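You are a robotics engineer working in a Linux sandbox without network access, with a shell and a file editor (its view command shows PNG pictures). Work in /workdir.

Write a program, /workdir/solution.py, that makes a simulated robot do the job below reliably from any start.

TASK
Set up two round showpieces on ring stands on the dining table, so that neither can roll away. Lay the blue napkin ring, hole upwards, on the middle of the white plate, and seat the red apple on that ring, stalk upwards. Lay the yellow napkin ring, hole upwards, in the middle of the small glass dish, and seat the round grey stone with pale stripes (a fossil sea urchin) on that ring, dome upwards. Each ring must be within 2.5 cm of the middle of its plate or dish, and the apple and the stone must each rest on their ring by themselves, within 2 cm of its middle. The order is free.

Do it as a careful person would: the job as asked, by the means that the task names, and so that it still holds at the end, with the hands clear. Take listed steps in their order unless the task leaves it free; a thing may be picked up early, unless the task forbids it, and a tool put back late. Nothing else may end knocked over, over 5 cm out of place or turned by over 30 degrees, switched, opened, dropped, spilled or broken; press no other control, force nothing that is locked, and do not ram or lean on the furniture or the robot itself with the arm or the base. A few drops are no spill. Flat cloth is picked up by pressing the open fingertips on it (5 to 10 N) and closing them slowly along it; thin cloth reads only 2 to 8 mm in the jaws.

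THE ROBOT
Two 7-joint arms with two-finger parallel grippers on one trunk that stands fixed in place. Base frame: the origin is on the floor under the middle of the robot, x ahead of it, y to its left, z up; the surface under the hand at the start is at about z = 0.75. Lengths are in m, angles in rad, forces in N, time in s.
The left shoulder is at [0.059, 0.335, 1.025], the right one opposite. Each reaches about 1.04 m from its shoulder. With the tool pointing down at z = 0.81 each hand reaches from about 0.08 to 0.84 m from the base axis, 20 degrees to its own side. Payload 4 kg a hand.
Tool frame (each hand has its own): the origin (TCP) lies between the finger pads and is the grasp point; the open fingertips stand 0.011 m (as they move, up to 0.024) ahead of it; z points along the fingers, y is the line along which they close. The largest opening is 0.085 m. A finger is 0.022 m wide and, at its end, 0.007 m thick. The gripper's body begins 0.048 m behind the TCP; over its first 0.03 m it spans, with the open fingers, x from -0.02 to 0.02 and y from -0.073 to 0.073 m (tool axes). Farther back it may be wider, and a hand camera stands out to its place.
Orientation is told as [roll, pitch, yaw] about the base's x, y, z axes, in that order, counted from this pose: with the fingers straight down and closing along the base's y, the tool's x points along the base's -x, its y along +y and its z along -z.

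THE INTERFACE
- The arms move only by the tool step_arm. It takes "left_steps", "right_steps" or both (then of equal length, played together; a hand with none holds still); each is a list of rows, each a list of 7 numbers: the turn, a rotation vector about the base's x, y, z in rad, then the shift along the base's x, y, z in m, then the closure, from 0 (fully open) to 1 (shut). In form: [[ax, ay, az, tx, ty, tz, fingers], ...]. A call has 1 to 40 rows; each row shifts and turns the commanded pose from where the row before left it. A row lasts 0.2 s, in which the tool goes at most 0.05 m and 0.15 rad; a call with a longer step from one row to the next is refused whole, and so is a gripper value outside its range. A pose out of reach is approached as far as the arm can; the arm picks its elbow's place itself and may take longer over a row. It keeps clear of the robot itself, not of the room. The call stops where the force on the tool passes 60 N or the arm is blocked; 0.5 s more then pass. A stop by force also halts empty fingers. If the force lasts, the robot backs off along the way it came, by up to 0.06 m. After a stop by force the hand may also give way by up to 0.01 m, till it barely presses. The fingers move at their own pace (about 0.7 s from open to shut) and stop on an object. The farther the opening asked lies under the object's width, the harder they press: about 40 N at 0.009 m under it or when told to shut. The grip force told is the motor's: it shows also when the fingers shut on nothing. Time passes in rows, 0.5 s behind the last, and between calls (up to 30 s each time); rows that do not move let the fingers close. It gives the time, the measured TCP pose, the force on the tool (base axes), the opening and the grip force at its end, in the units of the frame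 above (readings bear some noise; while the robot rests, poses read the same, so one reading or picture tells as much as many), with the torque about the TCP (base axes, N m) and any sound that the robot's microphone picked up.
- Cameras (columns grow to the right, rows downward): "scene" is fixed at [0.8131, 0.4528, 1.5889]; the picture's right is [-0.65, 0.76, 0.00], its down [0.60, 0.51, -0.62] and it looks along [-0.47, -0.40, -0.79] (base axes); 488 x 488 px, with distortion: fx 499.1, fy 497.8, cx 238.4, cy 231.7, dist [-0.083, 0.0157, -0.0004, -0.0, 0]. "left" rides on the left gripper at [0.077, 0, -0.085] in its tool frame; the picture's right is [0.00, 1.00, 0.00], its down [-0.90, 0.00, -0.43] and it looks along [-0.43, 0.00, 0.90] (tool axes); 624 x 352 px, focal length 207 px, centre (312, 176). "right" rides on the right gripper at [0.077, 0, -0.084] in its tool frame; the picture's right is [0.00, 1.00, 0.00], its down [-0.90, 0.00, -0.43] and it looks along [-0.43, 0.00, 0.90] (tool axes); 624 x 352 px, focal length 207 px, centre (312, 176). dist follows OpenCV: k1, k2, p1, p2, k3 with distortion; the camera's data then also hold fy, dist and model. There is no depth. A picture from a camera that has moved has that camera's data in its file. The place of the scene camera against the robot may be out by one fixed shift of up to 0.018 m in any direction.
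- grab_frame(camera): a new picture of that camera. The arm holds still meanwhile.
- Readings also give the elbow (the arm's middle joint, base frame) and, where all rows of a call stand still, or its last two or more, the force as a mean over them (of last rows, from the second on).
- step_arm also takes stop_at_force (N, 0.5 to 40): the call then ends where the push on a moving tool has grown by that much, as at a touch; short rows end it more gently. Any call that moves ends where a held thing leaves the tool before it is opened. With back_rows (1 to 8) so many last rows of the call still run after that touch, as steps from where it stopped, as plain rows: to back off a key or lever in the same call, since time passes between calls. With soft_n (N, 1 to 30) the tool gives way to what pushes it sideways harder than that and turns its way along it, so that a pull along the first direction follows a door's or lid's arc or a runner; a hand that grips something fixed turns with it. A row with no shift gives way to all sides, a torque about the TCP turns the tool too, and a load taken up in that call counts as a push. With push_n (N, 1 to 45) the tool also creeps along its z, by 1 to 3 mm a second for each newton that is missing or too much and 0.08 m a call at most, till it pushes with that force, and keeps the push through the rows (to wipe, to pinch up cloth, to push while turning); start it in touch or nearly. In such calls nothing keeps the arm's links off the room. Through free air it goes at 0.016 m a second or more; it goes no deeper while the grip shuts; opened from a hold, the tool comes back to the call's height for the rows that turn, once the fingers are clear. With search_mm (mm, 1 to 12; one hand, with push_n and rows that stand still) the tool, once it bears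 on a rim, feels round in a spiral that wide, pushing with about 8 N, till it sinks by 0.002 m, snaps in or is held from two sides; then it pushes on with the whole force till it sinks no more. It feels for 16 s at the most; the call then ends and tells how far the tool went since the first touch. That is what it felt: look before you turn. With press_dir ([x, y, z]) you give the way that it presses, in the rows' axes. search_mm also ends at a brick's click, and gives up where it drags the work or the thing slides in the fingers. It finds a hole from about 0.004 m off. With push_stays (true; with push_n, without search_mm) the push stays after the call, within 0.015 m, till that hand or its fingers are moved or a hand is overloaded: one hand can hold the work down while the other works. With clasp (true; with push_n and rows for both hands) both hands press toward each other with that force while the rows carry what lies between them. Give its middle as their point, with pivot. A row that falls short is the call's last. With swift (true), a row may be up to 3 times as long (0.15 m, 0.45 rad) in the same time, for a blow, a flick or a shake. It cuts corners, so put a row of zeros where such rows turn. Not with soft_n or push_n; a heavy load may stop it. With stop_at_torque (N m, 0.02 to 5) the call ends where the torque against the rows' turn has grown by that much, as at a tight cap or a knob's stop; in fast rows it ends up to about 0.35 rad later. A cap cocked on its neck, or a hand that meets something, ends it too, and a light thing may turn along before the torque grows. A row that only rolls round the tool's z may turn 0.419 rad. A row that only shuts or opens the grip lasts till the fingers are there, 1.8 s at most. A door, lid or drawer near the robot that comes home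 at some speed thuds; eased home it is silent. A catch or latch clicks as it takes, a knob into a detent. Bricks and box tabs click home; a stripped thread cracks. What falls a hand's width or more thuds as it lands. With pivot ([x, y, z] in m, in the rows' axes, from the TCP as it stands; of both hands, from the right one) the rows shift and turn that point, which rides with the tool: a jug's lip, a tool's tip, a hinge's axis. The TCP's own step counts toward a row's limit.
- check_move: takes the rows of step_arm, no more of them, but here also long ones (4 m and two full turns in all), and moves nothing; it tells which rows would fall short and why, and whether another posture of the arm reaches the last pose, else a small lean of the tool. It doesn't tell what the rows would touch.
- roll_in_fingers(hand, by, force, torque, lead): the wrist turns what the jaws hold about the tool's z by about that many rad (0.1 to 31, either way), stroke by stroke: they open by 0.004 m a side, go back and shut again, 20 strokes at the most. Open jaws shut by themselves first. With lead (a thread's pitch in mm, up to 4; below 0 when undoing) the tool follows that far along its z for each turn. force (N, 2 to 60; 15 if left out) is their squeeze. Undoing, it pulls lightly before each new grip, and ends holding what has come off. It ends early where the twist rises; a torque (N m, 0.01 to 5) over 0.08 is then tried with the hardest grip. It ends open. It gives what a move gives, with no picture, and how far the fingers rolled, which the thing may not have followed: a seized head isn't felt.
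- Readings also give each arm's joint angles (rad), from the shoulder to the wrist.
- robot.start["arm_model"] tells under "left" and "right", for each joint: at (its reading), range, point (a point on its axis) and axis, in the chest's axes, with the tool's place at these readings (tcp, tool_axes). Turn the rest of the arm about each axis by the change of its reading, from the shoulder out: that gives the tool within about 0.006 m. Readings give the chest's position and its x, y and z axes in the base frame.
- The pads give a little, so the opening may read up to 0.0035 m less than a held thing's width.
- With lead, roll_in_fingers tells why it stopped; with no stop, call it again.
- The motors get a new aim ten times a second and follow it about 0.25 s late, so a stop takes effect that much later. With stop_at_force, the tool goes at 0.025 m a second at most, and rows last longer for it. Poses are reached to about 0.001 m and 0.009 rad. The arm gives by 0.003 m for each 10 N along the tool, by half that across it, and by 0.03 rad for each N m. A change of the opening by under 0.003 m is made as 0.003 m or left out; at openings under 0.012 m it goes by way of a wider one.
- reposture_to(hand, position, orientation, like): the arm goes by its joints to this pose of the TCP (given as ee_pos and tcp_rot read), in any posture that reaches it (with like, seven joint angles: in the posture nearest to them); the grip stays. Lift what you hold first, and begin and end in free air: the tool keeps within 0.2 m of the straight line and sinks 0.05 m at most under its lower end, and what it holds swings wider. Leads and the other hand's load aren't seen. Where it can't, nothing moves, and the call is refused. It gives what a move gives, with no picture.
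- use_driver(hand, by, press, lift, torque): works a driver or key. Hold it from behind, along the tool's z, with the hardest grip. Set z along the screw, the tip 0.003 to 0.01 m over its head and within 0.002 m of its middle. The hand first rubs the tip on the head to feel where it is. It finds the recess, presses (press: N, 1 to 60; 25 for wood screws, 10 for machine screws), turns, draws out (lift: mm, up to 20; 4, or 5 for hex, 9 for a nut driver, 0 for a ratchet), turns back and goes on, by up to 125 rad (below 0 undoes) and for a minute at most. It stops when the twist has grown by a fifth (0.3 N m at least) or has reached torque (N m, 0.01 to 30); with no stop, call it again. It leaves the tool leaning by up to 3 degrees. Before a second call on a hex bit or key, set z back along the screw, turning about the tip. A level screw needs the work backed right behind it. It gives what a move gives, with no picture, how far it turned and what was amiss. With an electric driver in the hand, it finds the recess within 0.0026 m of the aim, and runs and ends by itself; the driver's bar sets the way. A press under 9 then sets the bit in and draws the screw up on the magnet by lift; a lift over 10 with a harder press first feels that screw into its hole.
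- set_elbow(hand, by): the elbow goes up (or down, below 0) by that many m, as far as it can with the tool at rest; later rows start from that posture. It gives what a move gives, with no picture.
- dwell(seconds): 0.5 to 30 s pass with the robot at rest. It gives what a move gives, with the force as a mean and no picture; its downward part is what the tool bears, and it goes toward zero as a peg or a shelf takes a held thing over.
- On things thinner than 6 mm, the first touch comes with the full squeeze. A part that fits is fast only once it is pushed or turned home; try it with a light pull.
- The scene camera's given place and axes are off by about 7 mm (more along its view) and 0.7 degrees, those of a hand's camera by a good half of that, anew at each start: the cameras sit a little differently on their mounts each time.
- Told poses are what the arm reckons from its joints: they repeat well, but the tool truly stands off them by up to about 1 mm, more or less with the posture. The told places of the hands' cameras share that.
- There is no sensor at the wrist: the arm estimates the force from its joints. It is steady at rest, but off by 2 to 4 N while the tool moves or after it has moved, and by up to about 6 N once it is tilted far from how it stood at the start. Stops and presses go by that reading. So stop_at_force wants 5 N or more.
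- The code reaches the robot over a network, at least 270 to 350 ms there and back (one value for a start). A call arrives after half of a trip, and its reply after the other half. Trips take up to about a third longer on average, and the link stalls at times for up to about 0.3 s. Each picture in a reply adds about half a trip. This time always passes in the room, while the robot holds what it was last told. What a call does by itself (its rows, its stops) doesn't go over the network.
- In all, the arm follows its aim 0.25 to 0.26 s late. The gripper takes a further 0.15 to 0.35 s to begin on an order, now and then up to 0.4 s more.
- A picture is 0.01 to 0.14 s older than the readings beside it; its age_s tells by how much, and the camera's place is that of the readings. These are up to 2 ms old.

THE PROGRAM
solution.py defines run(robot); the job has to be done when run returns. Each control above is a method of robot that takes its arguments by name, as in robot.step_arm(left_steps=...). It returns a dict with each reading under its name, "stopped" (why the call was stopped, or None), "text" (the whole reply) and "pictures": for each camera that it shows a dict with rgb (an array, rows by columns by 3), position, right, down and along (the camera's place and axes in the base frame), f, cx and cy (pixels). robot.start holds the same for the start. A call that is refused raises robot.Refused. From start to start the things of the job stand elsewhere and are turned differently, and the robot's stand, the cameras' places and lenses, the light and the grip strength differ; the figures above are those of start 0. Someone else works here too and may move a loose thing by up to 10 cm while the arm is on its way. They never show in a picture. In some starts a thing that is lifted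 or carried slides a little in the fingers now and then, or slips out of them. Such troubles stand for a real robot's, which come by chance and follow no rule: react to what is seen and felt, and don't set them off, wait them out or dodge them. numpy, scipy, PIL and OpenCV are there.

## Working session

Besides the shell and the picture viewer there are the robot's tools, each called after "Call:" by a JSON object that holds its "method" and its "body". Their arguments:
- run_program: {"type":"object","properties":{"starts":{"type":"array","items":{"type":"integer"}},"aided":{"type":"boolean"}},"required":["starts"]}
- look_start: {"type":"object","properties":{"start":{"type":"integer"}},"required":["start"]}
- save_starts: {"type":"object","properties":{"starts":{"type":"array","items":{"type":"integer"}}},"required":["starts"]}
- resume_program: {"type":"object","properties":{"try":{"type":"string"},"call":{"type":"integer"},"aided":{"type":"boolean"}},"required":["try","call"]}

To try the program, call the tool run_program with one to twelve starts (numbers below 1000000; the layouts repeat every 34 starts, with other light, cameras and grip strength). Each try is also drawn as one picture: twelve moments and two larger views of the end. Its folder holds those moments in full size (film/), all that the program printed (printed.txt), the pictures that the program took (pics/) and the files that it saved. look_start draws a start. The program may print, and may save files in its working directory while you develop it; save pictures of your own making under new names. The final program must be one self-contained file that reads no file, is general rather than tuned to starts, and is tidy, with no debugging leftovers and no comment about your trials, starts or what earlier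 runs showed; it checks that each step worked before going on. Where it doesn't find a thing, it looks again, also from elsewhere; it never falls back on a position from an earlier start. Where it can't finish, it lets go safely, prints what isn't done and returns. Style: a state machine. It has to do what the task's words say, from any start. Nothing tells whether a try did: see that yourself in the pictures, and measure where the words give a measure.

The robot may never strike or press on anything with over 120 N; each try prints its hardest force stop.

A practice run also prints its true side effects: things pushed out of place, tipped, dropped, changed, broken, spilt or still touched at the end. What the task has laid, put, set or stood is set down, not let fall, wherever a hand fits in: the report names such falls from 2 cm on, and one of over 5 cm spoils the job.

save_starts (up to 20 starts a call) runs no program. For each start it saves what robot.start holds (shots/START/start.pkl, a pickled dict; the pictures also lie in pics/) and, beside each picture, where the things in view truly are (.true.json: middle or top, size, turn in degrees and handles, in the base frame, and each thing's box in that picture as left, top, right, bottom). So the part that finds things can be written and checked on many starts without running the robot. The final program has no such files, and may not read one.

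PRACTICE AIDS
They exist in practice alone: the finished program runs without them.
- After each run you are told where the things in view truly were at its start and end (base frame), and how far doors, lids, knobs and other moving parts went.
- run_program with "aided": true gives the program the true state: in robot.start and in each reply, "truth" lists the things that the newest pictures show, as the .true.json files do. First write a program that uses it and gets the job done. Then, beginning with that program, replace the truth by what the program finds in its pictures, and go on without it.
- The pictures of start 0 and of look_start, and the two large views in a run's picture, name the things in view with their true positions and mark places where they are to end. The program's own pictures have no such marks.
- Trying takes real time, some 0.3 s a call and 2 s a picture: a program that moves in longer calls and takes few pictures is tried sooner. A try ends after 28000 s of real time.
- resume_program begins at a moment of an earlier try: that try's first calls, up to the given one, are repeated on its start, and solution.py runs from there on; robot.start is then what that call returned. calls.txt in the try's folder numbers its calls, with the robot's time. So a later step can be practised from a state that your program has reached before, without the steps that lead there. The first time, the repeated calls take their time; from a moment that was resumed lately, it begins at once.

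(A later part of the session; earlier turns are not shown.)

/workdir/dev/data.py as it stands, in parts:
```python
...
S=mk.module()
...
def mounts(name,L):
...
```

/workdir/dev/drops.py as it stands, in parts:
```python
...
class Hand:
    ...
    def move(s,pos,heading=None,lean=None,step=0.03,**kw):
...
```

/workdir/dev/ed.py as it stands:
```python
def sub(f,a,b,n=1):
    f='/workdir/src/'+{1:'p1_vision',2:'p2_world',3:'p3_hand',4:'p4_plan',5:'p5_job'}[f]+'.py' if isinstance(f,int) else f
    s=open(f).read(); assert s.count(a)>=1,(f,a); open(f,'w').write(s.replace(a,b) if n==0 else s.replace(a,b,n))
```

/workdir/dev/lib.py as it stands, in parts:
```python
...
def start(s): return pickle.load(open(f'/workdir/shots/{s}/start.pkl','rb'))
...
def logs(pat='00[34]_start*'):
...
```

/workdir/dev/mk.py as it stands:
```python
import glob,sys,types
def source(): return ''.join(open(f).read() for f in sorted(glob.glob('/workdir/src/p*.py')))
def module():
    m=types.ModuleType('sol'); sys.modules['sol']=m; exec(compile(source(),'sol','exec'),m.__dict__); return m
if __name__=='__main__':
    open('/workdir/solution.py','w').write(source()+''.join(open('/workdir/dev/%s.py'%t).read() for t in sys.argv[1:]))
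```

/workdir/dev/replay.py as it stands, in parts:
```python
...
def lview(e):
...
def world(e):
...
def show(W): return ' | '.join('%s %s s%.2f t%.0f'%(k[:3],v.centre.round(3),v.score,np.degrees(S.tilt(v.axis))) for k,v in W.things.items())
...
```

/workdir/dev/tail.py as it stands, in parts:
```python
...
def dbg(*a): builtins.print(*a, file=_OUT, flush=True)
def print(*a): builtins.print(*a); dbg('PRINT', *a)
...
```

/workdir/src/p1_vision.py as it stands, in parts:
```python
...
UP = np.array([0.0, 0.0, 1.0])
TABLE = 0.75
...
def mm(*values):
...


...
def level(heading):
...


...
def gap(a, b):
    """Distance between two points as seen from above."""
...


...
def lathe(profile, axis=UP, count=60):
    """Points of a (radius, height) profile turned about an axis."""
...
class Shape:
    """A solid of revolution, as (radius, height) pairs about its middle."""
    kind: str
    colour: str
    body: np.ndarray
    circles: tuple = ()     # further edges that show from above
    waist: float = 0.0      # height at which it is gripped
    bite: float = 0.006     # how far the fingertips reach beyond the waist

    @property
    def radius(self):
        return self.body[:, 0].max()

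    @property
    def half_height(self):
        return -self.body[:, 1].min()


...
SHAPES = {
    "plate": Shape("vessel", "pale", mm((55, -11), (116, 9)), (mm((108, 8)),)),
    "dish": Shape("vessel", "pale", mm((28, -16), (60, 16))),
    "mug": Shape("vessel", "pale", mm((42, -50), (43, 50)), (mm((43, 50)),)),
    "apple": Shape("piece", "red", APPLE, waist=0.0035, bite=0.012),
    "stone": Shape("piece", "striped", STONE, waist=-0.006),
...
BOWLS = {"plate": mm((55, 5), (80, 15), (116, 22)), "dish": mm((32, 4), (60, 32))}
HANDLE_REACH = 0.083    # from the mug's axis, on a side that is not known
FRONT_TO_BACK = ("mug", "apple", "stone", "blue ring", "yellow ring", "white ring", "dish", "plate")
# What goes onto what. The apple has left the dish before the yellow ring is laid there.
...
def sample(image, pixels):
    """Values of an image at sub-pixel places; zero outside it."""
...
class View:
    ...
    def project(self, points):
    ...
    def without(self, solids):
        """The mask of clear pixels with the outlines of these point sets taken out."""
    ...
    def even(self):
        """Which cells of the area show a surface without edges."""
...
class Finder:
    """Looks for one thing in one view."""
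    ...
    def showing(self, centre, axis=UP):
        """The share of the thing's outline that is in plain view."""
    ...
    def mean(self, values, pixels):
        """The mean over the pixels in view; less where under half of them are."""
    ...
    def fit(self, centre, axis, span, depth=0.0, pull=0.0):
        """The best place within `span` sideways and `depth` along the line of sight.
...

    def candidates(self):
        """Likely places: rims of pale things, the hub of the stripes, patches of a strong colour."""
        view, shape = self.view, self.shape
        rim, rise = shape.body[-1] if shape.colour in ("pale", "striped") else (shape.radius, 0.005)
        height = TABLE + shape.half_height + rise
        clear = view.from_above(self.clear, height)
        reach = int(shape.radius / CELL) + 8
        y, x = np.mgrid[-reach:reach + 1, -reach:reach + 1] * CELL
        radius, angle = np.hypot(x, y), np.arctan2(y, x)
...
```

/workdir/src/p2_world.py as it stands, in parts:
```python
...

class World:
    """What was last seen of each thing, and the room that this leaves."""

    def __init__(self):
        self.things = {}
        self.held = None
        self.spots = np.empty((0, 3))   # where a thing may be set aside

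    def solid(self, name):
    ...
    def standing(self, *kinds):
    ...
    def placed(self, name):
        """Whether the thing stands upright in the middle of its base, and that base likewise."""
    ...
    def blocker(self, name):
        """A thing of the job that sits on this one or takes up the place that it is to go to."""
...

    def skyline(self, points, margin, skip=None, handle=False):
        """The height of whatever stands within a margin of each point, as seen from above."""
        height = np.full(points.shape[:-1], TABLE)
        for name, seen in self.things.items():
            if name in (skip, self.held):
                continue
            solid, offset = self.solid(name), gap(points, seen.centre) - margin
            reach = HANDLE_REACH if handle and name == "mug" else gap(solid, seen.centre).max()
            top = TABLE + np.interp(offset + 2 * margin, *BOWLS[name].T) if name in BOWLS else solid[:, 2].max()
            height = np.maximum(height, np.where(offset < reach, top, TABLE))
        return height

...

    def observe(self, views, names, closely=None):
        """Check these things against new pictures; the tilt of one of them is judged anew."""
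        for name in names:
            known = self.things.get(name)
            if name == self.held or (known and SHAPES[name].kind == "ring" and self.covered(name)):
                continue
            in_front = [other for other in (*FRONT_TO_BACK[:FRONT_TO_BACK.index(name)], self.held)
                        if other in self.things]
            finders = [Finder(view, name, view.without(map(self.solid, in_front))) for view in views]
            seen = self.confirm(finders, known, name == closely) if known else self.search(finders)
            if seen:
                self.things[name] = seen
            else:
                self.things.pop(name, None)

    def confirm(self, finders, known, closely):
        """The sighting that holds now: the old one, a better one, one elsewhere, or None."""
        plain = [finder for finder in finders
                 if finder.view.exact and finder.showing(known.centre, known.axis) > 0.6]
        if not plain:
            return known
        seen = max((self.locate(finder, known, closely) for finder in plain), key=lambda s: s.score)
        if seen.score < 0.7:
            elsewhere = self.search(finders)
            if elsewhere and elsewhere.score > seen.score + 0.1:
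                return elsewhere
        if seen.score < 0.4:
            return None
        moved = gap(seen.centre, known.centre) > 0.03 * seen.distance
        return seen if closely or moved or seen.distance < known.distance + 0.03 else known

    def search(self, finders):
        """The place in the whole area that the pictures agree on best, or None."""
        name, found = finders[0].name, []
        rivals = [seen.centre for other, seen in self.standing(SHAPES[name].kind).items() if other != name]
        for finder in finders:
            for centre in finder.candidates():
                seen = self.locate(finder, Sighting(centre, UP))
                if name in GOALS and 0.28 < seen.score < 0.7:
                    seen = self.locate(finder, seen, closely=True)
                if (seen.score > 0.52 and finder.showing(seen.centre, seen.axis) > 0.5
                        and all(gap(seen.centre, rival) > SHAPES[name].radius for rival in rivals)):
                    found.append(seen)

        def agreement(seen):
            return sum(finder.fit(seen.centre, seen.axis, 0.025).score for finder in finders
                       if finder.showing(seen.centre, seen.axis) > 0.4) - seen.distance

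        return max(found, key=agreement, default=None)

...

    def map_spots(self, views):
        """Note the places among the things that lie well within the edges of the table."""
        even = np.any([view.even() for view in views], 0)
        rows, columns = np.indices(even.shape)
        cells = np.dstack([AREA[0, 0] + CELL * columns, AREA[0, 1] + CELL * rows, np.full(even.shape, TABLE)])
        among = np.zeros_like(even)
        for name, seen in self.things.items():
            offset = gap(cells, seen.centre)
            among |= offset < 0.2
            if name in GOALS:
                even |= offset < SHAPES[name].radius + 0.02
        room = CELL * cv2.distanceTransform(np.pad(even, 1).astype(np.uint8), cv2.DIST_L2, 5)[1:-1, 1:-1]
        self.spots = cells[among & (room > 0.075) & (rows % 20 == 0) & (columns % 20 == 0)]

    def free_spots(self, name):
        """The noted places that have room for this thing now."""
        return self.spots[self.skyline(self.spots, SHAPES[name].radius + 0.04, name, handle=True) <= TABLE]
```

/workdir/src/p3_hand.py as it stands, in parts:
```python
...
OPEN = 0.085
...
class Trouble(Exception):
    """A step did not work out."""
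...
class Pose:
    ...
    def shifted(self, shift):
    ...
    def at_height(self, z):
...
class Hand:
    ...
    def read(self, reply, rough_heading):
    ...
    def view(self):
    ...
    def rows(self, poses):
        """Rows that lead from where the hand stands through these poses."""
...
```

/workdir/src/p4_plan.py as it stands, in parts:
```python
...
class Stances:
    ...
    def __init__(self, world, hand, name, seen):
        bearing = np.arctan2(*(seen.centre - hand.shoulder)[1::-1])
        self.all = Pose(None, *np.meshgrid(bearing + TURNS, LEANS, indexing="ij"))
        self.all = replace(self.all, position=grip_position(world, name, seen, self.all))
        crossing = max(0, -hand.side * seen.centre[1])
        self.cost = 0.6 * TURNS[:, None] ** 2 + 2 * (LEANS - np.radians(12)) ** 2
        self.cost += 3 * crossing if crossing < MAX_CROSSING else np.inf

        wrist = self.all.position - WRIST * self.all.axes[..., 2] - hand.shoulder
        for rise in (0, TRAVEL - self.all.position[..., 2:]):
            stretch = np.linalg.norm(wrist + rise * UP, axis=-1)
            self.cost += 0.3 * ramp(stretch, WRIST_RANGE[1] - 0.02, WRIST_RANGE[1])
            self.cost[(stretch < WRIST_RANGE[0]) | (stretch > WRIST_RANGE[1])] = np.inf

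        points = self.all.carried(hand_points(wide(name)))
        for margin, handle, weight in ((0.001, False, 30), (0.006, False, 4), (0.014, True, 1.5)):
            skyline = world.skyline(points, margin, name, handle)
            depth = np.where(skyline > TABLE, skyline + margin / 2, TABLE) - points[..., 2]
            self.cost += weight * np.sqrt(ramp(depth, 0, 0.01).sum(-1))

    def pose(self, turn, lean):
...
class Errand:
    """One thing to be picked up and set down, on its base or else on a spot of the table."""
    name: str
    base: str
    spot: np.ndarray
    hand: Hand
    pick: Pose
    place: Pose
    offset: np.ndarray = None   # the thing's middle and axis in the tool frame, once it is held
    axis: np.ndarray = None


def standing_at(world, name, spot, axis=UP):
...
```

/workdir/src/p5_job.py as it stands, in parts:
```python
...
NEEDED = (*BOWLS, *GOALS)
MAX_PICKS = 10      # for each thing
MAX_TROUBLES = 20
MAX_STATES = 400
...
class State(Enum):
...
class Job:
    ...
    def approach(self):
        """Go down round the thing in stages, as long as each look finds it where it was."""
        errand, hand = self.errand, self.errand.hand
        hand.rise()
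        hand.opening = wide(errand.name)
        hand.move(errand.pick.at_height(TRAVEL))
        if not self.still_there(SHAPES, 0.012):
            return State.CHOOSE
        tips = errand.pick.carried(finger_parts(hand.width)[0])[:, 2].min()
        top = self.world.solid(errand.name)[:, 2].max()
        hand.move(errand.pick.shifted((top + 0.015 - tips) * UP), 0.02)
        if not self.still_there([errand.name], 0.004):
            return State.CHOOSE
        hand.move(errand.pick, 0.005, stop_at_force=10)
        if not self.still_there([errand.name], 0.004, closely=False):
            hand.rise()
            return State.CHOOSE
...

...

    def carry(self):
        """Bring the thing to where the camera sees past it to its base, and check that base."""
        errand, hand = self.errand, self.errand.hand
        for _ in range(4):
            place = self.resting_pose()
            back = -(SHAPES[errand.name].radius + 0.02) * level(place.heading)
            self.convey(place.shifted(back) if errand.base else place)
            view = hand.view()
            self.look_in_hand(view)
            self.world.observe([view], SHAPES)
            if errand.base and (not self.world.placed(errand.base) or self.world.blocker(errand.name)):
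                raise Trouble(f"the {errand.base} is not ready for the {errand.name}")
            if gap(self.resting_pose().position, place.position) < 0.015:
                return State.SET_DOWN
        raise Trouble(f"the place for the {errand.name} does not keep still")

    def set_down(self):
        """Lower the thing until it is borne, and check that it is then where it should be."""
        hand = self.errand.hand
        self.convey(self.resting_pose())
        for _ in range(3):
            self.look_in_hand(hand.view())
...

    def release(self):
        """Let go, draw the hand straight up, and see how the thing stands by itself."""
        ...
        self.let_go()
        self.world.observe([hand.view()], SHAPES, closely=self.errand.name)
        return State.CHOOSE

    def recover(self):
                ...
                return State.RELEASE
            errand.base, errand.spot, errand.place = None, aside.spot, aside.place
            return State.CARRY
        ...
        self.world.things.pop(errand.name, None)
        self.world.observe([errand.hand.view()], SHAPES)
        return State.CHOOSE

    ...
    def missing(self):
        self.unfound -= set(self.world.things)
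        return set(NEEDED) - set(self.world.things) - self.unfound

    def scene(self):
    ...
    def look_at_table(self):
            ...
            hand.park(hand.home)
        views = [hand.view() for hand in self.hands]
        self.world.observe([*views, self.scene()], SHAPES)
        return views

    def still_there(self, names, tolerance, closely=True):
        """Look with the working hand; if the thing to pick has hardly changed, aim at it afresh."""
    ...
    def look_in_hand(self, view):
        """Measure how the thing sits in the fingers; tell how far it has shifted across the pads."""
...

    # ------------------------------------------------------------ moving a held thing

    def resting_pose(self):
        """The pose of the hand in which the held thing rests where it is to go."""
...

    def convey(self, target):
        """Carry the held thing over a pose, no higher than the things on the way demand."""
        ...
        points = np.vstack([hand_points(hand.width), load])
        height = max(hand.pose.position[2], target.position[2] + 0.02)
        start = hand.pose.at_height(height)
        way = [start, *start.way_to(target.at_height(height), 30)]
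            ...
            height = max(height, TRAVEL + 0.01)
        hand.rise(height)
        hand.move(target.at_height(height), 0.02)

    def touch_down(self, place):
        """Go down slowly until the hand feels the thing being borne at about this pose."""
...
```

View /workdir/dev/m1.png

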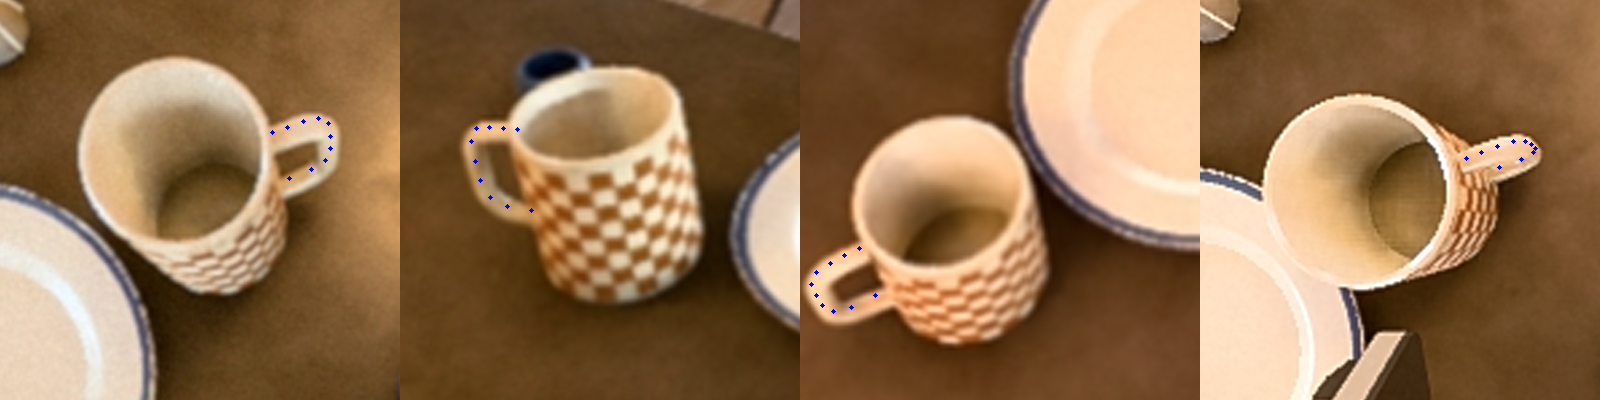

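```bash
cd /workdir && python3 - <<'E'
import sys; sys.path.insert(0,'dev')
from ed import sub
sub(1,'''    bite: float = 0.006     # how far the fingertips reach beyond the waist
''','''    bite: float = 0.006     # how far the fingertips reach beyond the waist
    least: float = 0.52     # the score from which it counts as found
''')
sub(1,'(mm((43, 50)),)),','(mm((43, 50)),), least=0.44),')
sub(1,'''HANDLE_REACH = 0.083    # from the mug's axis, on a side that is not known
''','''HANDLE = mm((56, 32), (64, 32), (72, 30), (78, 20), (78, 5), (78, -10), (75, -24), (66, -30), (56, -30))
''')
sub(1,'''    def candidates(self):''','''    def handle(self, centre):
        """How clearly a handle stands out from the mug near this place, on each side."""
        centre = self.fit(centre, UP, 0.005 if self.view.exact else 0.03).centre
        pixels = self.view.project(centre + lathe(HANDLE)).reshape(len(HANDLE), -1, 2)
        pale = sample(self.colour, pixels)
        rise = pale - np.maximum(np.roll(pale, 4, 1), np.roll(pale, -4, 1))
        return (rise * sample(self.view.without([centre + lathe(self.shape.body)]), pixels)).mean(0)

    def candidates(self):''')
s=open('src/p2_world.py').read()
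i=s.index('    def skyline('); j=s.index('    def observe(')
s=s[:i]+'''    def skyline(self, points, margin, skip=None):
        """The height of whatever stands within a margin of each point, as seen from above."""
        height = np.full(points.shape[:-1], TABLE)
        for name, seen in self.things.items():
            if name in (skip, self.held):
                continue
            solid, offset = self.solid(name), gap(points, seen.centre) - margin
            over = offset < gap(solid, seen.centre).max()
            if name == "mug":
                over |= gap(points[..., None, :], seen.centre + self.handle).min(-1) < 0.022 + margin
            top = TABLE + np.interp(offset + 2 * margin, *BOWLS[name].T) if name in BOWLS else solid[:, 2].max()
            height = np.maximum(height, np.where(over, top, TABLE))
        return height

    def headroom(self, points, margin=0.012):
        """How far the points have to rise to clear everything by a margin."""
        return (self.skyline(points, margin) + margin - points[..., 2]).max()

'''+s[j:]
s=s.replace('''    def map_spots(''','''    def find_handle(self, views):
        """Note on which side the mug's handle stands out; on every side, if it does not show."""
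        if "mug" in self.things:
            signs = sum(Finder(view, "mug", view.clear).handle(self.things["mug"].centre) for view in views)
            self.handle = HANDLE_SIDES[[np.argmax(signs)]] if signs.max() > 0.4 else HANDLE_SIDES[::4]

    def map_spots(''')
s=s.replace('''        self.held = None
''','''        self.held = None
        self.handle = HANDLE_SIDES[::4]     # where the mug's handle may be, from the mug's middle
''',1)
s=s.replace('''class World:''','''HANDLE_SIDES = lathe(mm((62, 0)))


class World:''')
s=s.replace(', name, handle=True) <= TABLE',', name) <= TABLE')
s=s.replace('''        if seen.score < 0.4:
            return None''','''        if seen.score < plain[0].shape.least - 0.12:
            return None''')
s=s.replace('''        name, found = finders[0].name, []
        rivals = [seen.centre for other, seen in self.standing(SHAPES[name].kind).items() if other != name]
''','''        name, shape, found = finders[0].name, finders[0].shape, []
        rivals = [(seen.centre, 0.75 * (shape.radius + SHAPES[other].radius))
                  for other, seen in self.standing(shape.kind).items() if other != name]
''')
s=s.replace('''                if (seen.score > 0.52 and finder.showing(seen.centre, seen.axis) > 0.5
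                        and all(gap(seen.centre, rival) > SHAPES[name].radius for rival in rivals)):''','''                if (seen.score > shape.least and finder.showing(seen.centre, seen.axis) > 0.5
                        and all(gap(seen.centre, rival) > room for rival, room in rivals)):''')
open('src/p2_world.py','w').write(s)
sub(4,'''        for margin, handle, weight in ((0.001, False, 30), (0.006, False, 4), (0.014, True, 1.5)):
            skyline = world.skyline(points, margin, name, handle)''','''        for margin, weight in ((0.001, 30), (0.006, 4), (0.014, 1.5)):
            skyline = world.skyline(points, margin, name)''')
E
cat > dev/t_h2.py <<'E'
from replay import *
for name,L in logs('0[01][3481]_*'):
    if 'mount' in L[5]: V=[lview(L[i]) for i in (5,6,7)]
    else: M=mounts(name,L); V=[view(e,M) for e in L if e['tag']=='survey']
    W=S.World(); W.observe(V,S.SHAPES); W.find_handle(V)
    t=[t for e in L[:8] for t in e['truth'] if 'mug' in t['name']][0]; a=np.radians(t['yaw']); c=np.array(t['centre'])-0.0195*np.array([np.cos(a),np.sin(a),0])
    m=W.things.get('mug')
    sg=sum(S.Finder(v,'mug',v.clear).handle(m.centre) for v in V); b=np.argmax(sg)
    print(name,len(W.things),'%.2f'%m.score,(1000*(m.centre-c)).round(),np.degrees(np.arctan2(W.handle[:,1],W.handle[:,0])).round(),'%.2f'%sg.max(),'%.2f'%np.roll(sg,-b)[5:-4].max())
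E
python3 dev/t_h2.py
```

```text
003_start0 8 0.50 [3. 2. 0.] [-73.] 0.75 0.25
003_start12 8 0.60 [5. 2. 0.] [-67.] 0.67 0.16
004_start1 8 0.58 [ 1. -1.  0.] [-73.] 0.98 0.02
004_start10 8 0.63 [ 2. -2.  0.] [-67.] 1.35 0.42
004_start11 8 0.52 [ 1. -0.  0.] [-73.] 0.79 0.00
004_start13 8 0.66 [ 2. -0.  0.] [-73.] 0.87 0.00
004_start2 8 0.63 [2. 1. 0.] [-67.] 1.38 0.27
004_start3 8 0.60 [ 2. -3.  0.] [-73.] 0.97 0.26
004_start4 8 0.59 [ 1. -1.  0.] [-67.] 0.68 0.05
004_start5 8 0.59 [ 2. -0.  0.] [-73.] 1.03 0.24
004_start6 8 0.56 [ 2. -2.  0.] [-73.] 0.76 0.20
004_start7 8 0.55 [1. 0. 0.] [-67.] 1.09 0.08
004_start8 8 0.61 [1. 0. 0.] [-73.] 1.01 0.30
004_start9 8 0.52 [ 3. -2.  0.] [-73.] 0.71 0.04
008_start0 8 0.54 [-1. -2.  0.] [-73.] 0.71 0.09
008_start12 8 0.73 [4. 1. 0.] [-73.] 0.62 0.20
011_start0 8 0.54 [-1. -3.  0.] [-73.] 0.66 0.06
011_start1 8 0.51 [2. 1. 0.] [-73.] 0.83 0.01
011_start12 8 0.72 [4. 2. 0.] [-67.] 0.62 0.28
011_start2 8 0.57 [3. 1. 0.] [-67.] 1.12 0.03
011_start3 8 0.50 [ 3. -2.  0.] [-73.] 0.92 0.24
011_start4 8 0.52 [2. 1. 0.] [-73.] 0.97 0.04
011_start5 8 0.55 [ 2. -1.  0.] [-73.] 0.96 0.23
011_start6 8 0.52 [ 4. -2.  0.] [-73.] 0.77 0.19
011_start7 8 0.53 [2. 2. 0.] [-73.] 0.96 0.09
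011_start9 8 0.49 [ 4. -1.  0.] [-73.] 0.60 0.05
```

```bash
cd /workdir && python3 - <<'E'
import sys; sys.path.insert(0,'dev')
from ed import sub
s=open('src/p5_job.py').read()
i=s.index('    def carry(self):'); j=s.index('    def release(self):')
s=s[:i]+'''    def carry(self):
        """Bring the thing to where the camera sees past it to its place, and then over that place."""
        errand = self.errand
        errand.passes += 1
        if errand.passes > MAX_PASSES:
            raise Trouble(f"the {errand.name} does not come to the middle of its place")
        for back in (SHAPES[errand.name].radius + 0.02, 0) if errand.base else (0,):
            place = self.resting_pose()
            self.convey(place.shifted(-back * level(place.heading)))
            if gap(self.look_at_place(), place.position) > 0.012:
                return State.CARRY
        return State.SET_DOWN

    def set_down(self):
        """Lower the thing until it is borne, and check that it is then where it should be."""
        hand, place = self.errand.hand, self.resting_pose()
        hand.move(place.shifted(0.010 * UP), 0.01)
        self.touch_down(place)
        return State.RELEASE if gap(self.look_at_place(), hand.pose.position) < 0.005 else State.CARRY

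'''+s[j:]
s=s.replace('''    # ------------------------------------------------------------ moving a held thing
''','''    def look_at_place(self):
        """Check the held thing and its base; tell where the hand has to be to set it down."""
        errand, world = self.errand, self.world
        view = errand.hand.view()
        self.look_in_hand(view)
        world.observe([view], NEEDED)
        if errand.base and (not world.placed(errand.base) or world.blocker(errand.name)):
            raise Trouble(f"the {errand.base} is not ready for the {errand.name}")
        return self.resting_pose().position

    # ------------------------------------------------------------ moving a held thing
''')
s=s.replace("self.still_there(SHAPES, 0.012)","self.still_there(NEEDED, 0.012)")
s=s.replace("[hand.view()], SHAPES, closely=self.errand.name)","[hand.view()], NEEDED, closely=self.errand.name)")
s=s.replace("self.world.observe([errand.hand.view()], SHAPES)","self.world.observe([errand.hand.view()], NEEDED)")
s=s.replace("return set(NEEDED) - set(self.world.things) - self.unfound","return set(SHAPES) - set(self.world.things) - self.unfound")
s=s.replace('''        views = [hand.view() for hand in self.hands]
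        self.world.observe([*views, self.scene()], SHAPES)
        return views
''','''        views = [*(hand.view() for hand in self.hands), self.scene()]
        self.world.observe(views, SHAPES)
        self.world.find_handle(views)
        return views
''')
s=s.replace('''        height = max(hand.pose.position[2], target.position[2] + 0.02)
        start''','''        height = target.position[2] + 0.015
        start''')
s=s.replace('''        hand.rise(height)
        hand.move(target.at_height(height), 0.02)
''','''        if abs(height - hand.pose.position[2]) > 0.004:
            hand.move(hand.pose.at_height(height), 0.015)
        hand.move(target.at_height(height), 0.02)
''')
s=s.replace('''MAX_TROUBLES''','''MAX_PASSES = 5      # over its place, for each pick
MAX_TROUBLES''',1)
s=s.replace("errand.base, errand.spot, errand.place = None, aside.spot, aside.place","errand.base, errand.spot, errand.place, errand.passes = None, aside.spot, aside.place, 0")
open('src/p5_job.py','w').write(s)
sub(4,'''    axis: np.ndarray = None
''','''    axis: np.ndarray = None
    passes: int = 0
''')
sub(2,"even = np.any([view.even() for view in views], 0)","even = np.any([view.even() for view in views if view.exact], 0)")
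E
grep -n "NEEDED =" -A6 src/p5_job.py; cat dev/drops.py | sed -n '95,154p'
```

```text
5:NEEDED = (*BOWLS, *GOALS)
6-MAX_PICKS = 10      # for each thing
7-MAX_PASSES = 5      # over its place, for each pick
8-MAX_TROUBLES = 20
9-MAX_STATES = 400
10-# Further places to look from, for the left hand: x, y, heading and lean in degrees.
11-LOOKOUTS = ((0.45, 0.10, -30, 15), (0.72, 0.14, -15, 40), (0.42, 0.50, 20, 10), (0.72, 0.45, 10, 40))
        h.move(g,step=0.005,stop_at_force=10); s.look(hn,what+' at')
        print('before',s.w[what],p)
        h.grip(width-0.013); h.holding=True
        h.move(g+[0,0,0.05],step=0.015); s.w[what]=p+[0,0,0.05]; s.look(hn,what+' lifted')
        off=h.axes.T@(s.w[what]-h.pos); print('in hand',np.round(off,4),'expected',np.round(A.T@(p-g),4),s.w[what+'_tilt'])
        d=s.w[dest].copy(); hd=h.bearing(d); A=tool_axes(hd,lean)
        q=np.array([d[0],d[1],dest_z+half])-A@off
        top=max(q[2],g[2])+0.06
        back=0.04*np.array([np.cos(hd),np.sin(hd),0])
        h.move([*g[:2],top]); h.move([*(q-back)[:2],top],hd); s.w[what]=h.pos+A@off; s.look(hn,what+' short')
        h.move([*q[:2],top]); s.w[what]=h.pos+A@off; s.look(hn,what+' over')
        off=h.axes.T@(s.w[what]-h.pos); print('in hand',np.round(off,4),s.w[what+'_tilt'])
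        d=s.w[dest].copy(); q=np.array([d[0],d[1],dest_z+half])-A@off
        h.move(q+[0,0,0.015],step=0.015); s.look(hn,what+' low')
        h.move(q-[0,0,0.012],step=0.001,stop_at_force=5); print('touch',h.pos[2]-q[2])
        s.look(hn,what+' touch'); print(s.w[what],s.w[what+'_tilt'])
        h.holding=False; h.grip(min(0.085,width+0.018))
        h.move(h.aim+[0,0,0.02],step=0.01); h.move([*h.aim[:2],0.89]); s.look(hn,what+' after'); print('placed',s.w[what],s.w[what+'_tilt'],s.w[dest])
    def park(s,hn):
        h=s.h[hn]; h.opening=0.085
        h.move([*h.aim[:2],0.92]); h.move([0.55,0.25*np.sign(h.shoulder[1]),1.0],0.,np.radians(25))
    def state(s,what):
        n={'apple':'apple','stone':'fossil sea urchin'}.get(what,'napkin ring')
        c=[t for t in s.truth if t['name']==n and np.linalg.norm(np.array(t['centre'])-s.w[what])<0.002]
        return (c[0]['centre'],c[0]['tilt'],c[0]['yaw'],c[0]['foot_top_z']) if c else None
    def drop(s,hn,what,to,height,speed,lean0,lean1,tag):
        h=s.h[hn]; half,width={'apple':(0.0325,0.075),'stone':(0.0135,0.042)}.get(what,(0.013,0.046))
        s.look('scene',tag+' before')
        if s.w[what][2]<0.74 or s.w[what][0]>0.78 or s.w[what][0]<0.36: return
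        for _ in range(3):
            p=s.w[what].copy(); hd=h.bearing(p); A=tool_axes(hd,lean0)
            g=p+[0,0,{'apple':0.003,'stone':-0.004}.get(what,0)]-(tip_ahead(width)-{'apple':0.012,'stone':0.003}.get(what,0.006))*A[:,2]
            h.opening=0.085; h.move([*h.aim[:2],0.9]); h.move([*g[:2],0.9],hd,lean0); h.move(g+[0,0,0.06]); s.call('dwell',seconds=1); s.look(hn,tag+' near')
            if np.linalg.norm(s.w[what]-p)<0.002: break
        h.move(g,step=0.01); h.grip(0.01)
        h.move(g+[0,0,0.07],step=0.02)
        hd=h.bearing(to); B=tool_axes(hd,lean1); e=np.array([to[0],to[1],0.75+half+height])-B@(A.T@(p-g))
        d=speed*0.2*np.array([np.cos(hd+1.2),np.sin(hd+1.2),0])
        h.move([*(e-4*d)[:2],max(e[2],g[2]+0.07)],hd,lean1); h.move(e-4*d,step=0.01)
        rows=h.rows(e-2*d,n=2); h.opening=0.085; rows+=h.rows(e+2*d,n=4)
        s.call('step_arm',**{hn+'_steps':rows}); h.aim=h.pos; h.aim_axes=h.axes
        s.w[what]=np.array([to[0],to[1],0.77])
        h.move([*h.aim[:2],0.9]); h.move([to[0]-0.02,to[1],0.93],hd,0.35); s.call('dwell',seconds=3); s.look(hn,tag+' fallen'); s.look('scene',tag+' fallen')
        builtins.print(tag,what,'h',height,'v',speed,'turn',round(np.degrees(lean1-lean0)),'->',s.state(what),'dist %.3f'%np.linalg.norm(s.w[what][:2]-to))
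    def run(s):
        for hn in s.h:
            h=s.h[hn]; h.move([0.55,0.25*np.sign(h.shoulder[1]),1.0],0.,np.radians(25))
        for c in('scene','left','right'): s.look(c,'survey')
        s.h['right'].move([0.4,-0.45,1.0])
        what=['apple','stone','yellow'][int(round(s.robot.start['pictures']['scene']['f']*10))%3] if 0 else WHAT
        to=np.array([0.52,0.22]) if what=='yellow' else np.array([0.47,0.22])
        for i,(hh,v) in enumerate([(0.02,0.05),(0.03,0.1),(0.04,0.05),(0.05,0.1),(0.06,0.1)]): s.drop('left',what,to,hh,v,0.,0.,'drop%d'%i)
        to=np.array([0.55,0.25])
        for i,(a,b) in enumerate([(0.5,-0.2),(0.6,-0.6),(0.6,-0.6)]): s.drop('left',what,to,0.015,0.,a,b,'turn%d'%i)
def run(robot):
    j=Job(robot)
    try: j.run()
    finally: pickle.dump(j.log,open('log.pkl','wb'))

WHAT='apple'
```

```bash
cd /workdir && cat > dev/hookdrop.py <<'E'

def setup(j):
    rng = np.random.default_rng(int(j.robot.start['pictures']['scene']['rgb'].sum()) % 100000)
    budget = dict(BUDGET); plan = {}
    def hook(h, k):
        e = j.errand; rows = [list(r) for r in k[h + '_steps']]
        if not e or not e.hand.gripping or _J['state'] != 'carry' or budget.get(e.name, 0) <= 0 or not e.base: return k
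        lateral = np.linalg.norm(np.sum(rows, 0)[3:5])
        if lateral < 0.02 or (lateral > 0.07 and rng.random() < 0.2): return k
        budget[e.name] -= 1
        i = int(rng.integers(0, max(1, len(rows) - 2))); rows = rows[:i + 3]
        for r in rows[i:]: r[6] = max(0.0, 1 - (2 * SHAPES[e.name].radius + 0.006) / OPEN)
        rows.append([0] * 6 + [rows[-1][6]])
        dbg('PRINT FORCED DROP', e.name, np.round(e.hand.pose.position + np.sum(rows[:i + 2], 0)[3:6], 3))
        return {h + '_steps': rows}
    _J['hook'] = hook
BUDGET = {'blue ring': 1, 'apple': 2, 'yellow ring': 1, 'stone': 1}
E
python3 dev/mk.py tail hookdrop
```

```text
(no output)
```

Call:
{"method": "run_program", "body": {"starts": [8,10,11,13,14,15], "aided": true}}

```text
start 8: the program ran to its end; ended at 390 s after 276 calls; force stops 0; side effects: urchin fossil tipped; picture: runs/012_start8/film.png
truly, at the start (base frame, m): napkin ring middle [0.45, -0.3, 0.763], turned 90.0 degrees; table plate top [0.455, -0.01, 0.755], turned 90.0 degrees; apple middle [0.64, 0.13, 0.787], turned 90.0 degrees; napkin ring middle [0.515, 0.247, 0.763], turned -146.0 degrees; table dish top [0.64, 0.13, 0.754], turned 90.0 degrees; fossil sea urchin middle [0.67, -0.02, 0.763], turned 90.0 degrees; chequered mug middle [0.556, -0.177, 0.8], turned -70.0 degrees; dinner plate middle [0.455, -0.01, 0.761], turned 90.0 degrees; napkin ring middle [0.6, -0.35, 0.763], turned 90.0 degrees; glass dish middle [0.64, 0.13, 0.766], turned 90.0 degrees
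truly, at the end (base frame, m): napkin ring middle [0.455, -0.012, 0.768], turned 116.0 degrees; table plate top [0.454, -0.011, 0.755], turned 90.0 degrees; apple middle [0.453, -0.015, 0.814], turned 43.0 degrees; napkin ring middle [0.663, 0.134, 0.767], turned -157.0 degrees; table dish top [0.65, 0.136, 0.754], turned 86.0 degrees; fossil sea urchin middle [0.62, 0.135, 0.773], turned 94.0 degrees; chequered mug middle [0.556, -0.177, 0.8], turned -70.0 degrees; napkin ring middle [0.6, -0.35, 0.763], turned 90.0 degrees; glass dish middle [0.65, 0.136, 0.766], turned 86.0 degrees; dinner plate middle [0.454, -0.011, 0.761], turned 90.0 degrees
CARRY: nothing is left between the fingers
CARRY: nothing is left between the fingers
CARRY: nothing is left between the fingers
CARRY: nothing is left between the fingers
CARRY: nothing is left between the fingers
Done: the blue ring stands on the plate.
Done: the apple stands on the blue ring.
Done: the yellow ring stands on the dish.
Not done: the stone does not stand as it should on the yellow ring. The stone was not found.

start 10: the program ran to its end; ended at 1448 s after 947 calls; force stops 0; side effects: none; picture: runs/012_start10/film.png
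truly, at the start (base frame, m): napkin ring middle [0.45, -0.3, 0.763], turned 90.0 degrees; table plate top [0.455, -0.01, 0.755], turned 90.0 degrees; apple middle [0.64, 0.13, 0.787], turned 90.0 degrees; napkin ring middle [0.48, 0.314, 0.763], turned 3.0 degrees; table dish top [0.64, 0.13, 0.754], turned 90.0 degrees; fossil sea urchin middle [0.67, -0.02, 0.763], turned 90.0 degrees; chequered mug middle [0.556, -0.177, 0.8], turned -70.0 degrees; glass dish middle [0.64, 0.13, 0.766], turned 90.0 degrees; napkin ring middle [0.6, -0.35, 0.763], turned 90.0 degrees; dinner plate middle [0.455, -0.01, 0.761], turned 90.0 degrees
truly, at the end (base frame, m): napkin ring middle [0.454, -0.012, 0.768], turned 96.0 degrees; table plate top [0.455, -0.01, 0.755], turned 90.0 degrees; apple middle [0.419, 0.219, 0.782], turned 16.0 degrees; napkin ring middle [0.48, 0.314, 0.763], turned 3.0 degrees; table dish top [0.64, 0.13, 0.754], turned 89.0 degrees; fossil sea urchin middle [0.67, -0.02, 0.763], turned 90.0 degrees; chequered mug middle [0.556, -0.177, 0.8], turned -70.0 degrees; napkin ring middle [0.6, -0.35, 0.763], turned 90.0 degrees; glass dish middle [0.64, 0.13, 0.766], turned 89.0 degrees; dinner plate middle [0.455, -0.01, 0.761], turned 90.0 degrees
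CARRY: nothing is left between the fingers
CARRY: nothing is left between the fingers
APPROACH: the left hand did not get through
Done: the blue ring stands on the plate.
Not done: the apple does not stand as it should on the blue ring.
Not done: the yellow ring does not stand as it should on the dish.
Not done: the stone does not stand as it should on the yellow ring.

start 11: the program ran to its end; ended at 377 s after 259 calls; force stops 0; side effects: urchin fossil tipped; picture: runs/012_start11/film.png
truly, at the start (base frame, m): napkin ring middle [0.45, -0.25, 0.763], turned 90.0 degrees; table plate top [0.455, 0.04, 0.755], turned 90.0 degrees; apple middle [0.64, 0.18, 0.787], turned 90.0 degrees; napkin ring middle [0.528, 0.353, 0.763], turned -14.0 degrees; table dish top [0.64, 0.18, 0.754], turned 90.0 degrees; fossil sea urchin middle [0.67, 0.03, 0.763], turned 90.0 degrees; chequered mug middle [0.556, -0.127, 0.8], turned -70.0 degrees; glass dish middle [0.64, 0.18, 0.766], turned 90.0 degrees; dinner plate middle [0.455, 0.04, 0.761], turned 90.0 degrees; napkin ring middle [0.6, -0.3, 0.763], turned 90.0 degrees
truly, at the end (base frame, m): napkin ring middle [0.454, 0.037, 0.768], turned 110.0 degrees; table plate top [0.455, 0.04, 0.755], turned 90.0 degrees; apple middle [0.454, 0.038, 0.814], turned 23.0 degrees; napkin ring middle [0.65, 0.187, 0.767], turned -35.0 degrees; table dish top [0.64, 0.18, 0.754], turned 90.0 degrees; fossil sea urchin middle [0.612, 0.17, 0.771], turned 142.0 degrees; napkin ring middle [0.6, -0.3, 0.763], turned 90.0 degrees; chequered mug middle [0.556, -0.127, 0.8], turned -70.0 degrees; glass dish middle [0.64, 0.18, 0.766], turned 90.0 degrees; dinner plate middle [0.455, 0.04, 0.761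], turned 90.0 degrees
CARRY: nothing is left between the fingers
CARRY: nothing is left between the fingers
CARRY: nothing is left between the fingers
CARRY: nothing is left between the fingers
CARRY: nothing is left between the fingers
Done: the blue ring stands on the plate.
Done: the apple stands on the blue ring.
Done: the yellow ring stands on the dish.
Not done: the stone does not stand as it should on the yellow ring. The stone was not found.

start 13: the program ran to its end; ended at 423 s after 306 calls; force stops 0; side effects: urchin fossil tipped; picture: runs/012_start13/film.png
truly, at the start (base frame, m): napkin ring middle [0.5, -0.3, 0.763], turned 90.0 degrees; table plate top [0.505, -0.01, 0.755], turned 90.0 degrees; apple middle [0.69, 0.13, 0.787], turned 90.0 degrees; napkin ring middle [0.538, 0.323, 0.763], turned 117.0 degrees; table dish top [0.69, 0.13, 0.754], turned 90.0 degrees; fossil sea urchin middle [0.72, -0.02, 0.763], turned 90.0 degrees; glass dish middle [0.69, 0.13, 0.766], turned 90.0 degrees; dinner plate middle [0.505, -0.01, 0.761], turned 90.0 degrees; chequered mug middle [0.606, -0.177, 0.8], turned -70.0 degrees; napkin ring middle [0.65, -0.35, 0.763], turned 90.0 degrees
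truly, at the end (base frame, m): napkin ring middle [0.509, -0.014, 0.768], turned 75.0 degrees; table plate top [0.505, -0.01, 0.755], turned 90.0 degrees; apple middle [0.51, -0.013, 0.814], turned 106.0 degrees; napkin ring middle [0.691, 0.13, 0.767], turned 95.0 degrees; table dish top [0.689, 0.131, 0.754], turned 90.0 degrees; fossil sea urchin middle [0.665, 0.03, 0.763], turned -73.0 degrees; chequered mug middle [0.606, -0.177, 0.8], turned -70.0 degrees; napkin ring middle [0.65, -0.35, 0.763], turned 90.0 degrees; glass dish middle [0.689, 0.131, 0.766], turned 90.0 degrees; dinner plate middle [0.505, -0.01, 0.761], turned 90.0 degrees
CARRY: nothing is left between the fingers
CARRY: nothing is left between the fingers
CARRY: nothing is left between the fingers
CARRY: nothing is left between the fingers
CARRY: nothing is left between the fingers
CARRY: nothing is left between the fingers
CARRY: nothing is left between the fingers
CARRY: nothing is left between the fingers
Done: the blue ring stands on the plate.
Done: the apple stands on the blue ring.
Done: the yellow ring stands on the dish.
Not done: the stone does not stand as it should on the yellow ring. The stone was not found.

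start 14: the program ran to its end; ended at 396 s after 269 calls; force stops 0; side effects: none; picture: runs/012_start14/film.png
truly, at the start (base frame, m): napkin ring middle [0.45, -0.3, 0.763], turned 90.0 degrees; table plate top [0.455, -0.01, 0.755], turned 90.0 degrees; apple middle [0.64, 0.13, 0.787], turned 90.0 degrees; napkin ring middle [0.39, 0.287, 0.763], turned 49.0 degrees; table dish top [0.64, 0.13, 0.754], turned 90.0 degrees; fossil sea urchin middle [0.67, -0.02, 0.763], turned 90.0 degrees; chequered mug middle [0.556, -0.177, 0.8], turned -70.0 degrees; glass dish middle [0.64, 0.13, 0.766], turned 90.0 degrees; napkin ring middle [0.6, -0.35, 0.763], turned 90.0 degrees; dinner plate middle [0.455, -0.01, 0.761], turned 90.0 degrees
truly, at the end (base frame, m): napkin ring middle [0.457, -0.013, 0.768], turned 152.0 degrees; table plate top [0.455, -0.01, 0.755], turned 90.0 degrees; apple middle [0.458, -0.012, 0.814], turned 172.0 degrees; napkin ring middle [0.641, 0.129, 0.767], turned 47.0 degrees; table dish top [0.64, 0.13, 0.754], turned 89.0 degrees; fossil sea urchin middle [0.642, 0.129, 0.793], turned -154.0 degrees; chequered mug middle [0.556, -0.177, 0.8], turned -70.0 degrees; napkin ring middle [0.6, -0.35, 0.763], turned 90.0 degrees; glass dish middle [0.64, 0.13, 0.766], turned 89.0 degrees; dinner plate middle [0.455, -0.01, 0.761], turned 90.0 degrees
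CARRY: nothing is left between the fingers
CARRY: nothing is left between the fingers
CARRY: nothing is left between the fingers
CARRY: nothing is left between the fingers
CARRY: nothing is left between the fingers
Done: the blue ring stands on the plate.
Done: the apple stands on the blue ring.
Done: the yellow ring stands on the dish.
Done: the stone stands on the yellow ring.

start 15: the program ran to its end; ended at 303 s after 202 calls; force stops 0; side effects: none; picture: runs/012_start15/film.png
truly, at the start (base frame, m): napkin ring middle [0.45, -0.3, 0.763], turned 90.0 degrees; table plate top [0.455, -0.01, 0.755], turned 90.0 degrees; apple middle [0.64, 0.13, 0.787], turned 90.0 degrees; napkin ring middle [0.502, 0.26, 0.763], turned -41.0 degrees; table dish top [0.64, 0.13, 0.754], turned 90.0 degrees; fossil sea urchin middle [0.67, -0.02, 0.763], turned 90.0 degrees; chequered mug middle [0.556, -0.177, 0.8], turned -70.0 degrees; napkin ring middle [0.6, -0.35, 0.763], turned 90.0 degrees; glass dish middle [0.64, 0.13, 0.766], turned 90.0 degrees; dinner plate middle [0.455, -0.01, 0.761], turned 90.0 degrees
truly, at the end (base frame, m): napkin ring middle [0.454, -0.01, 0.768], turned 118.0 degrees; table plate top [0.454, -0.011, 0.755], turned 89.0 degrees; apple middle [0.454, -0.011, 0.814], turned -175.0 degrees; napkin ring middle [0.649, 0.133, 0.767], turned -41.0 degrees; table dish top [0.648, 0.134, 0.754], turned 89.0 degrees; fossil sea urchin middle [0.649, 0.133, 0.793], turned 119.0 degrees; chequered mug middle [0.556, -0.177, 0.8], turned -70.0 degrees; napkin ring middle [0.6, -0.35, 0.763], turned 90.0 degrees; glass dish middle [0.648, 0.134, 0.766], turned 89.0 degrees; dinner plate middle [0.454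, -0.011, 0.761], turned 89.0 degrees
CARRY: nothing is left between the fingers
CARRY: nothing is left between the fingers
CARRY: nothing is left between the fingers
CARRY: nothing is left between the fingers
CARRY: nothing is left between the fingers
Done: the blue ring stands on the plate.
Done: the apple stands on the blue ring.
Done: the yellow ring stands on the dish.
Done: the stone stands on the yellow ring.
```

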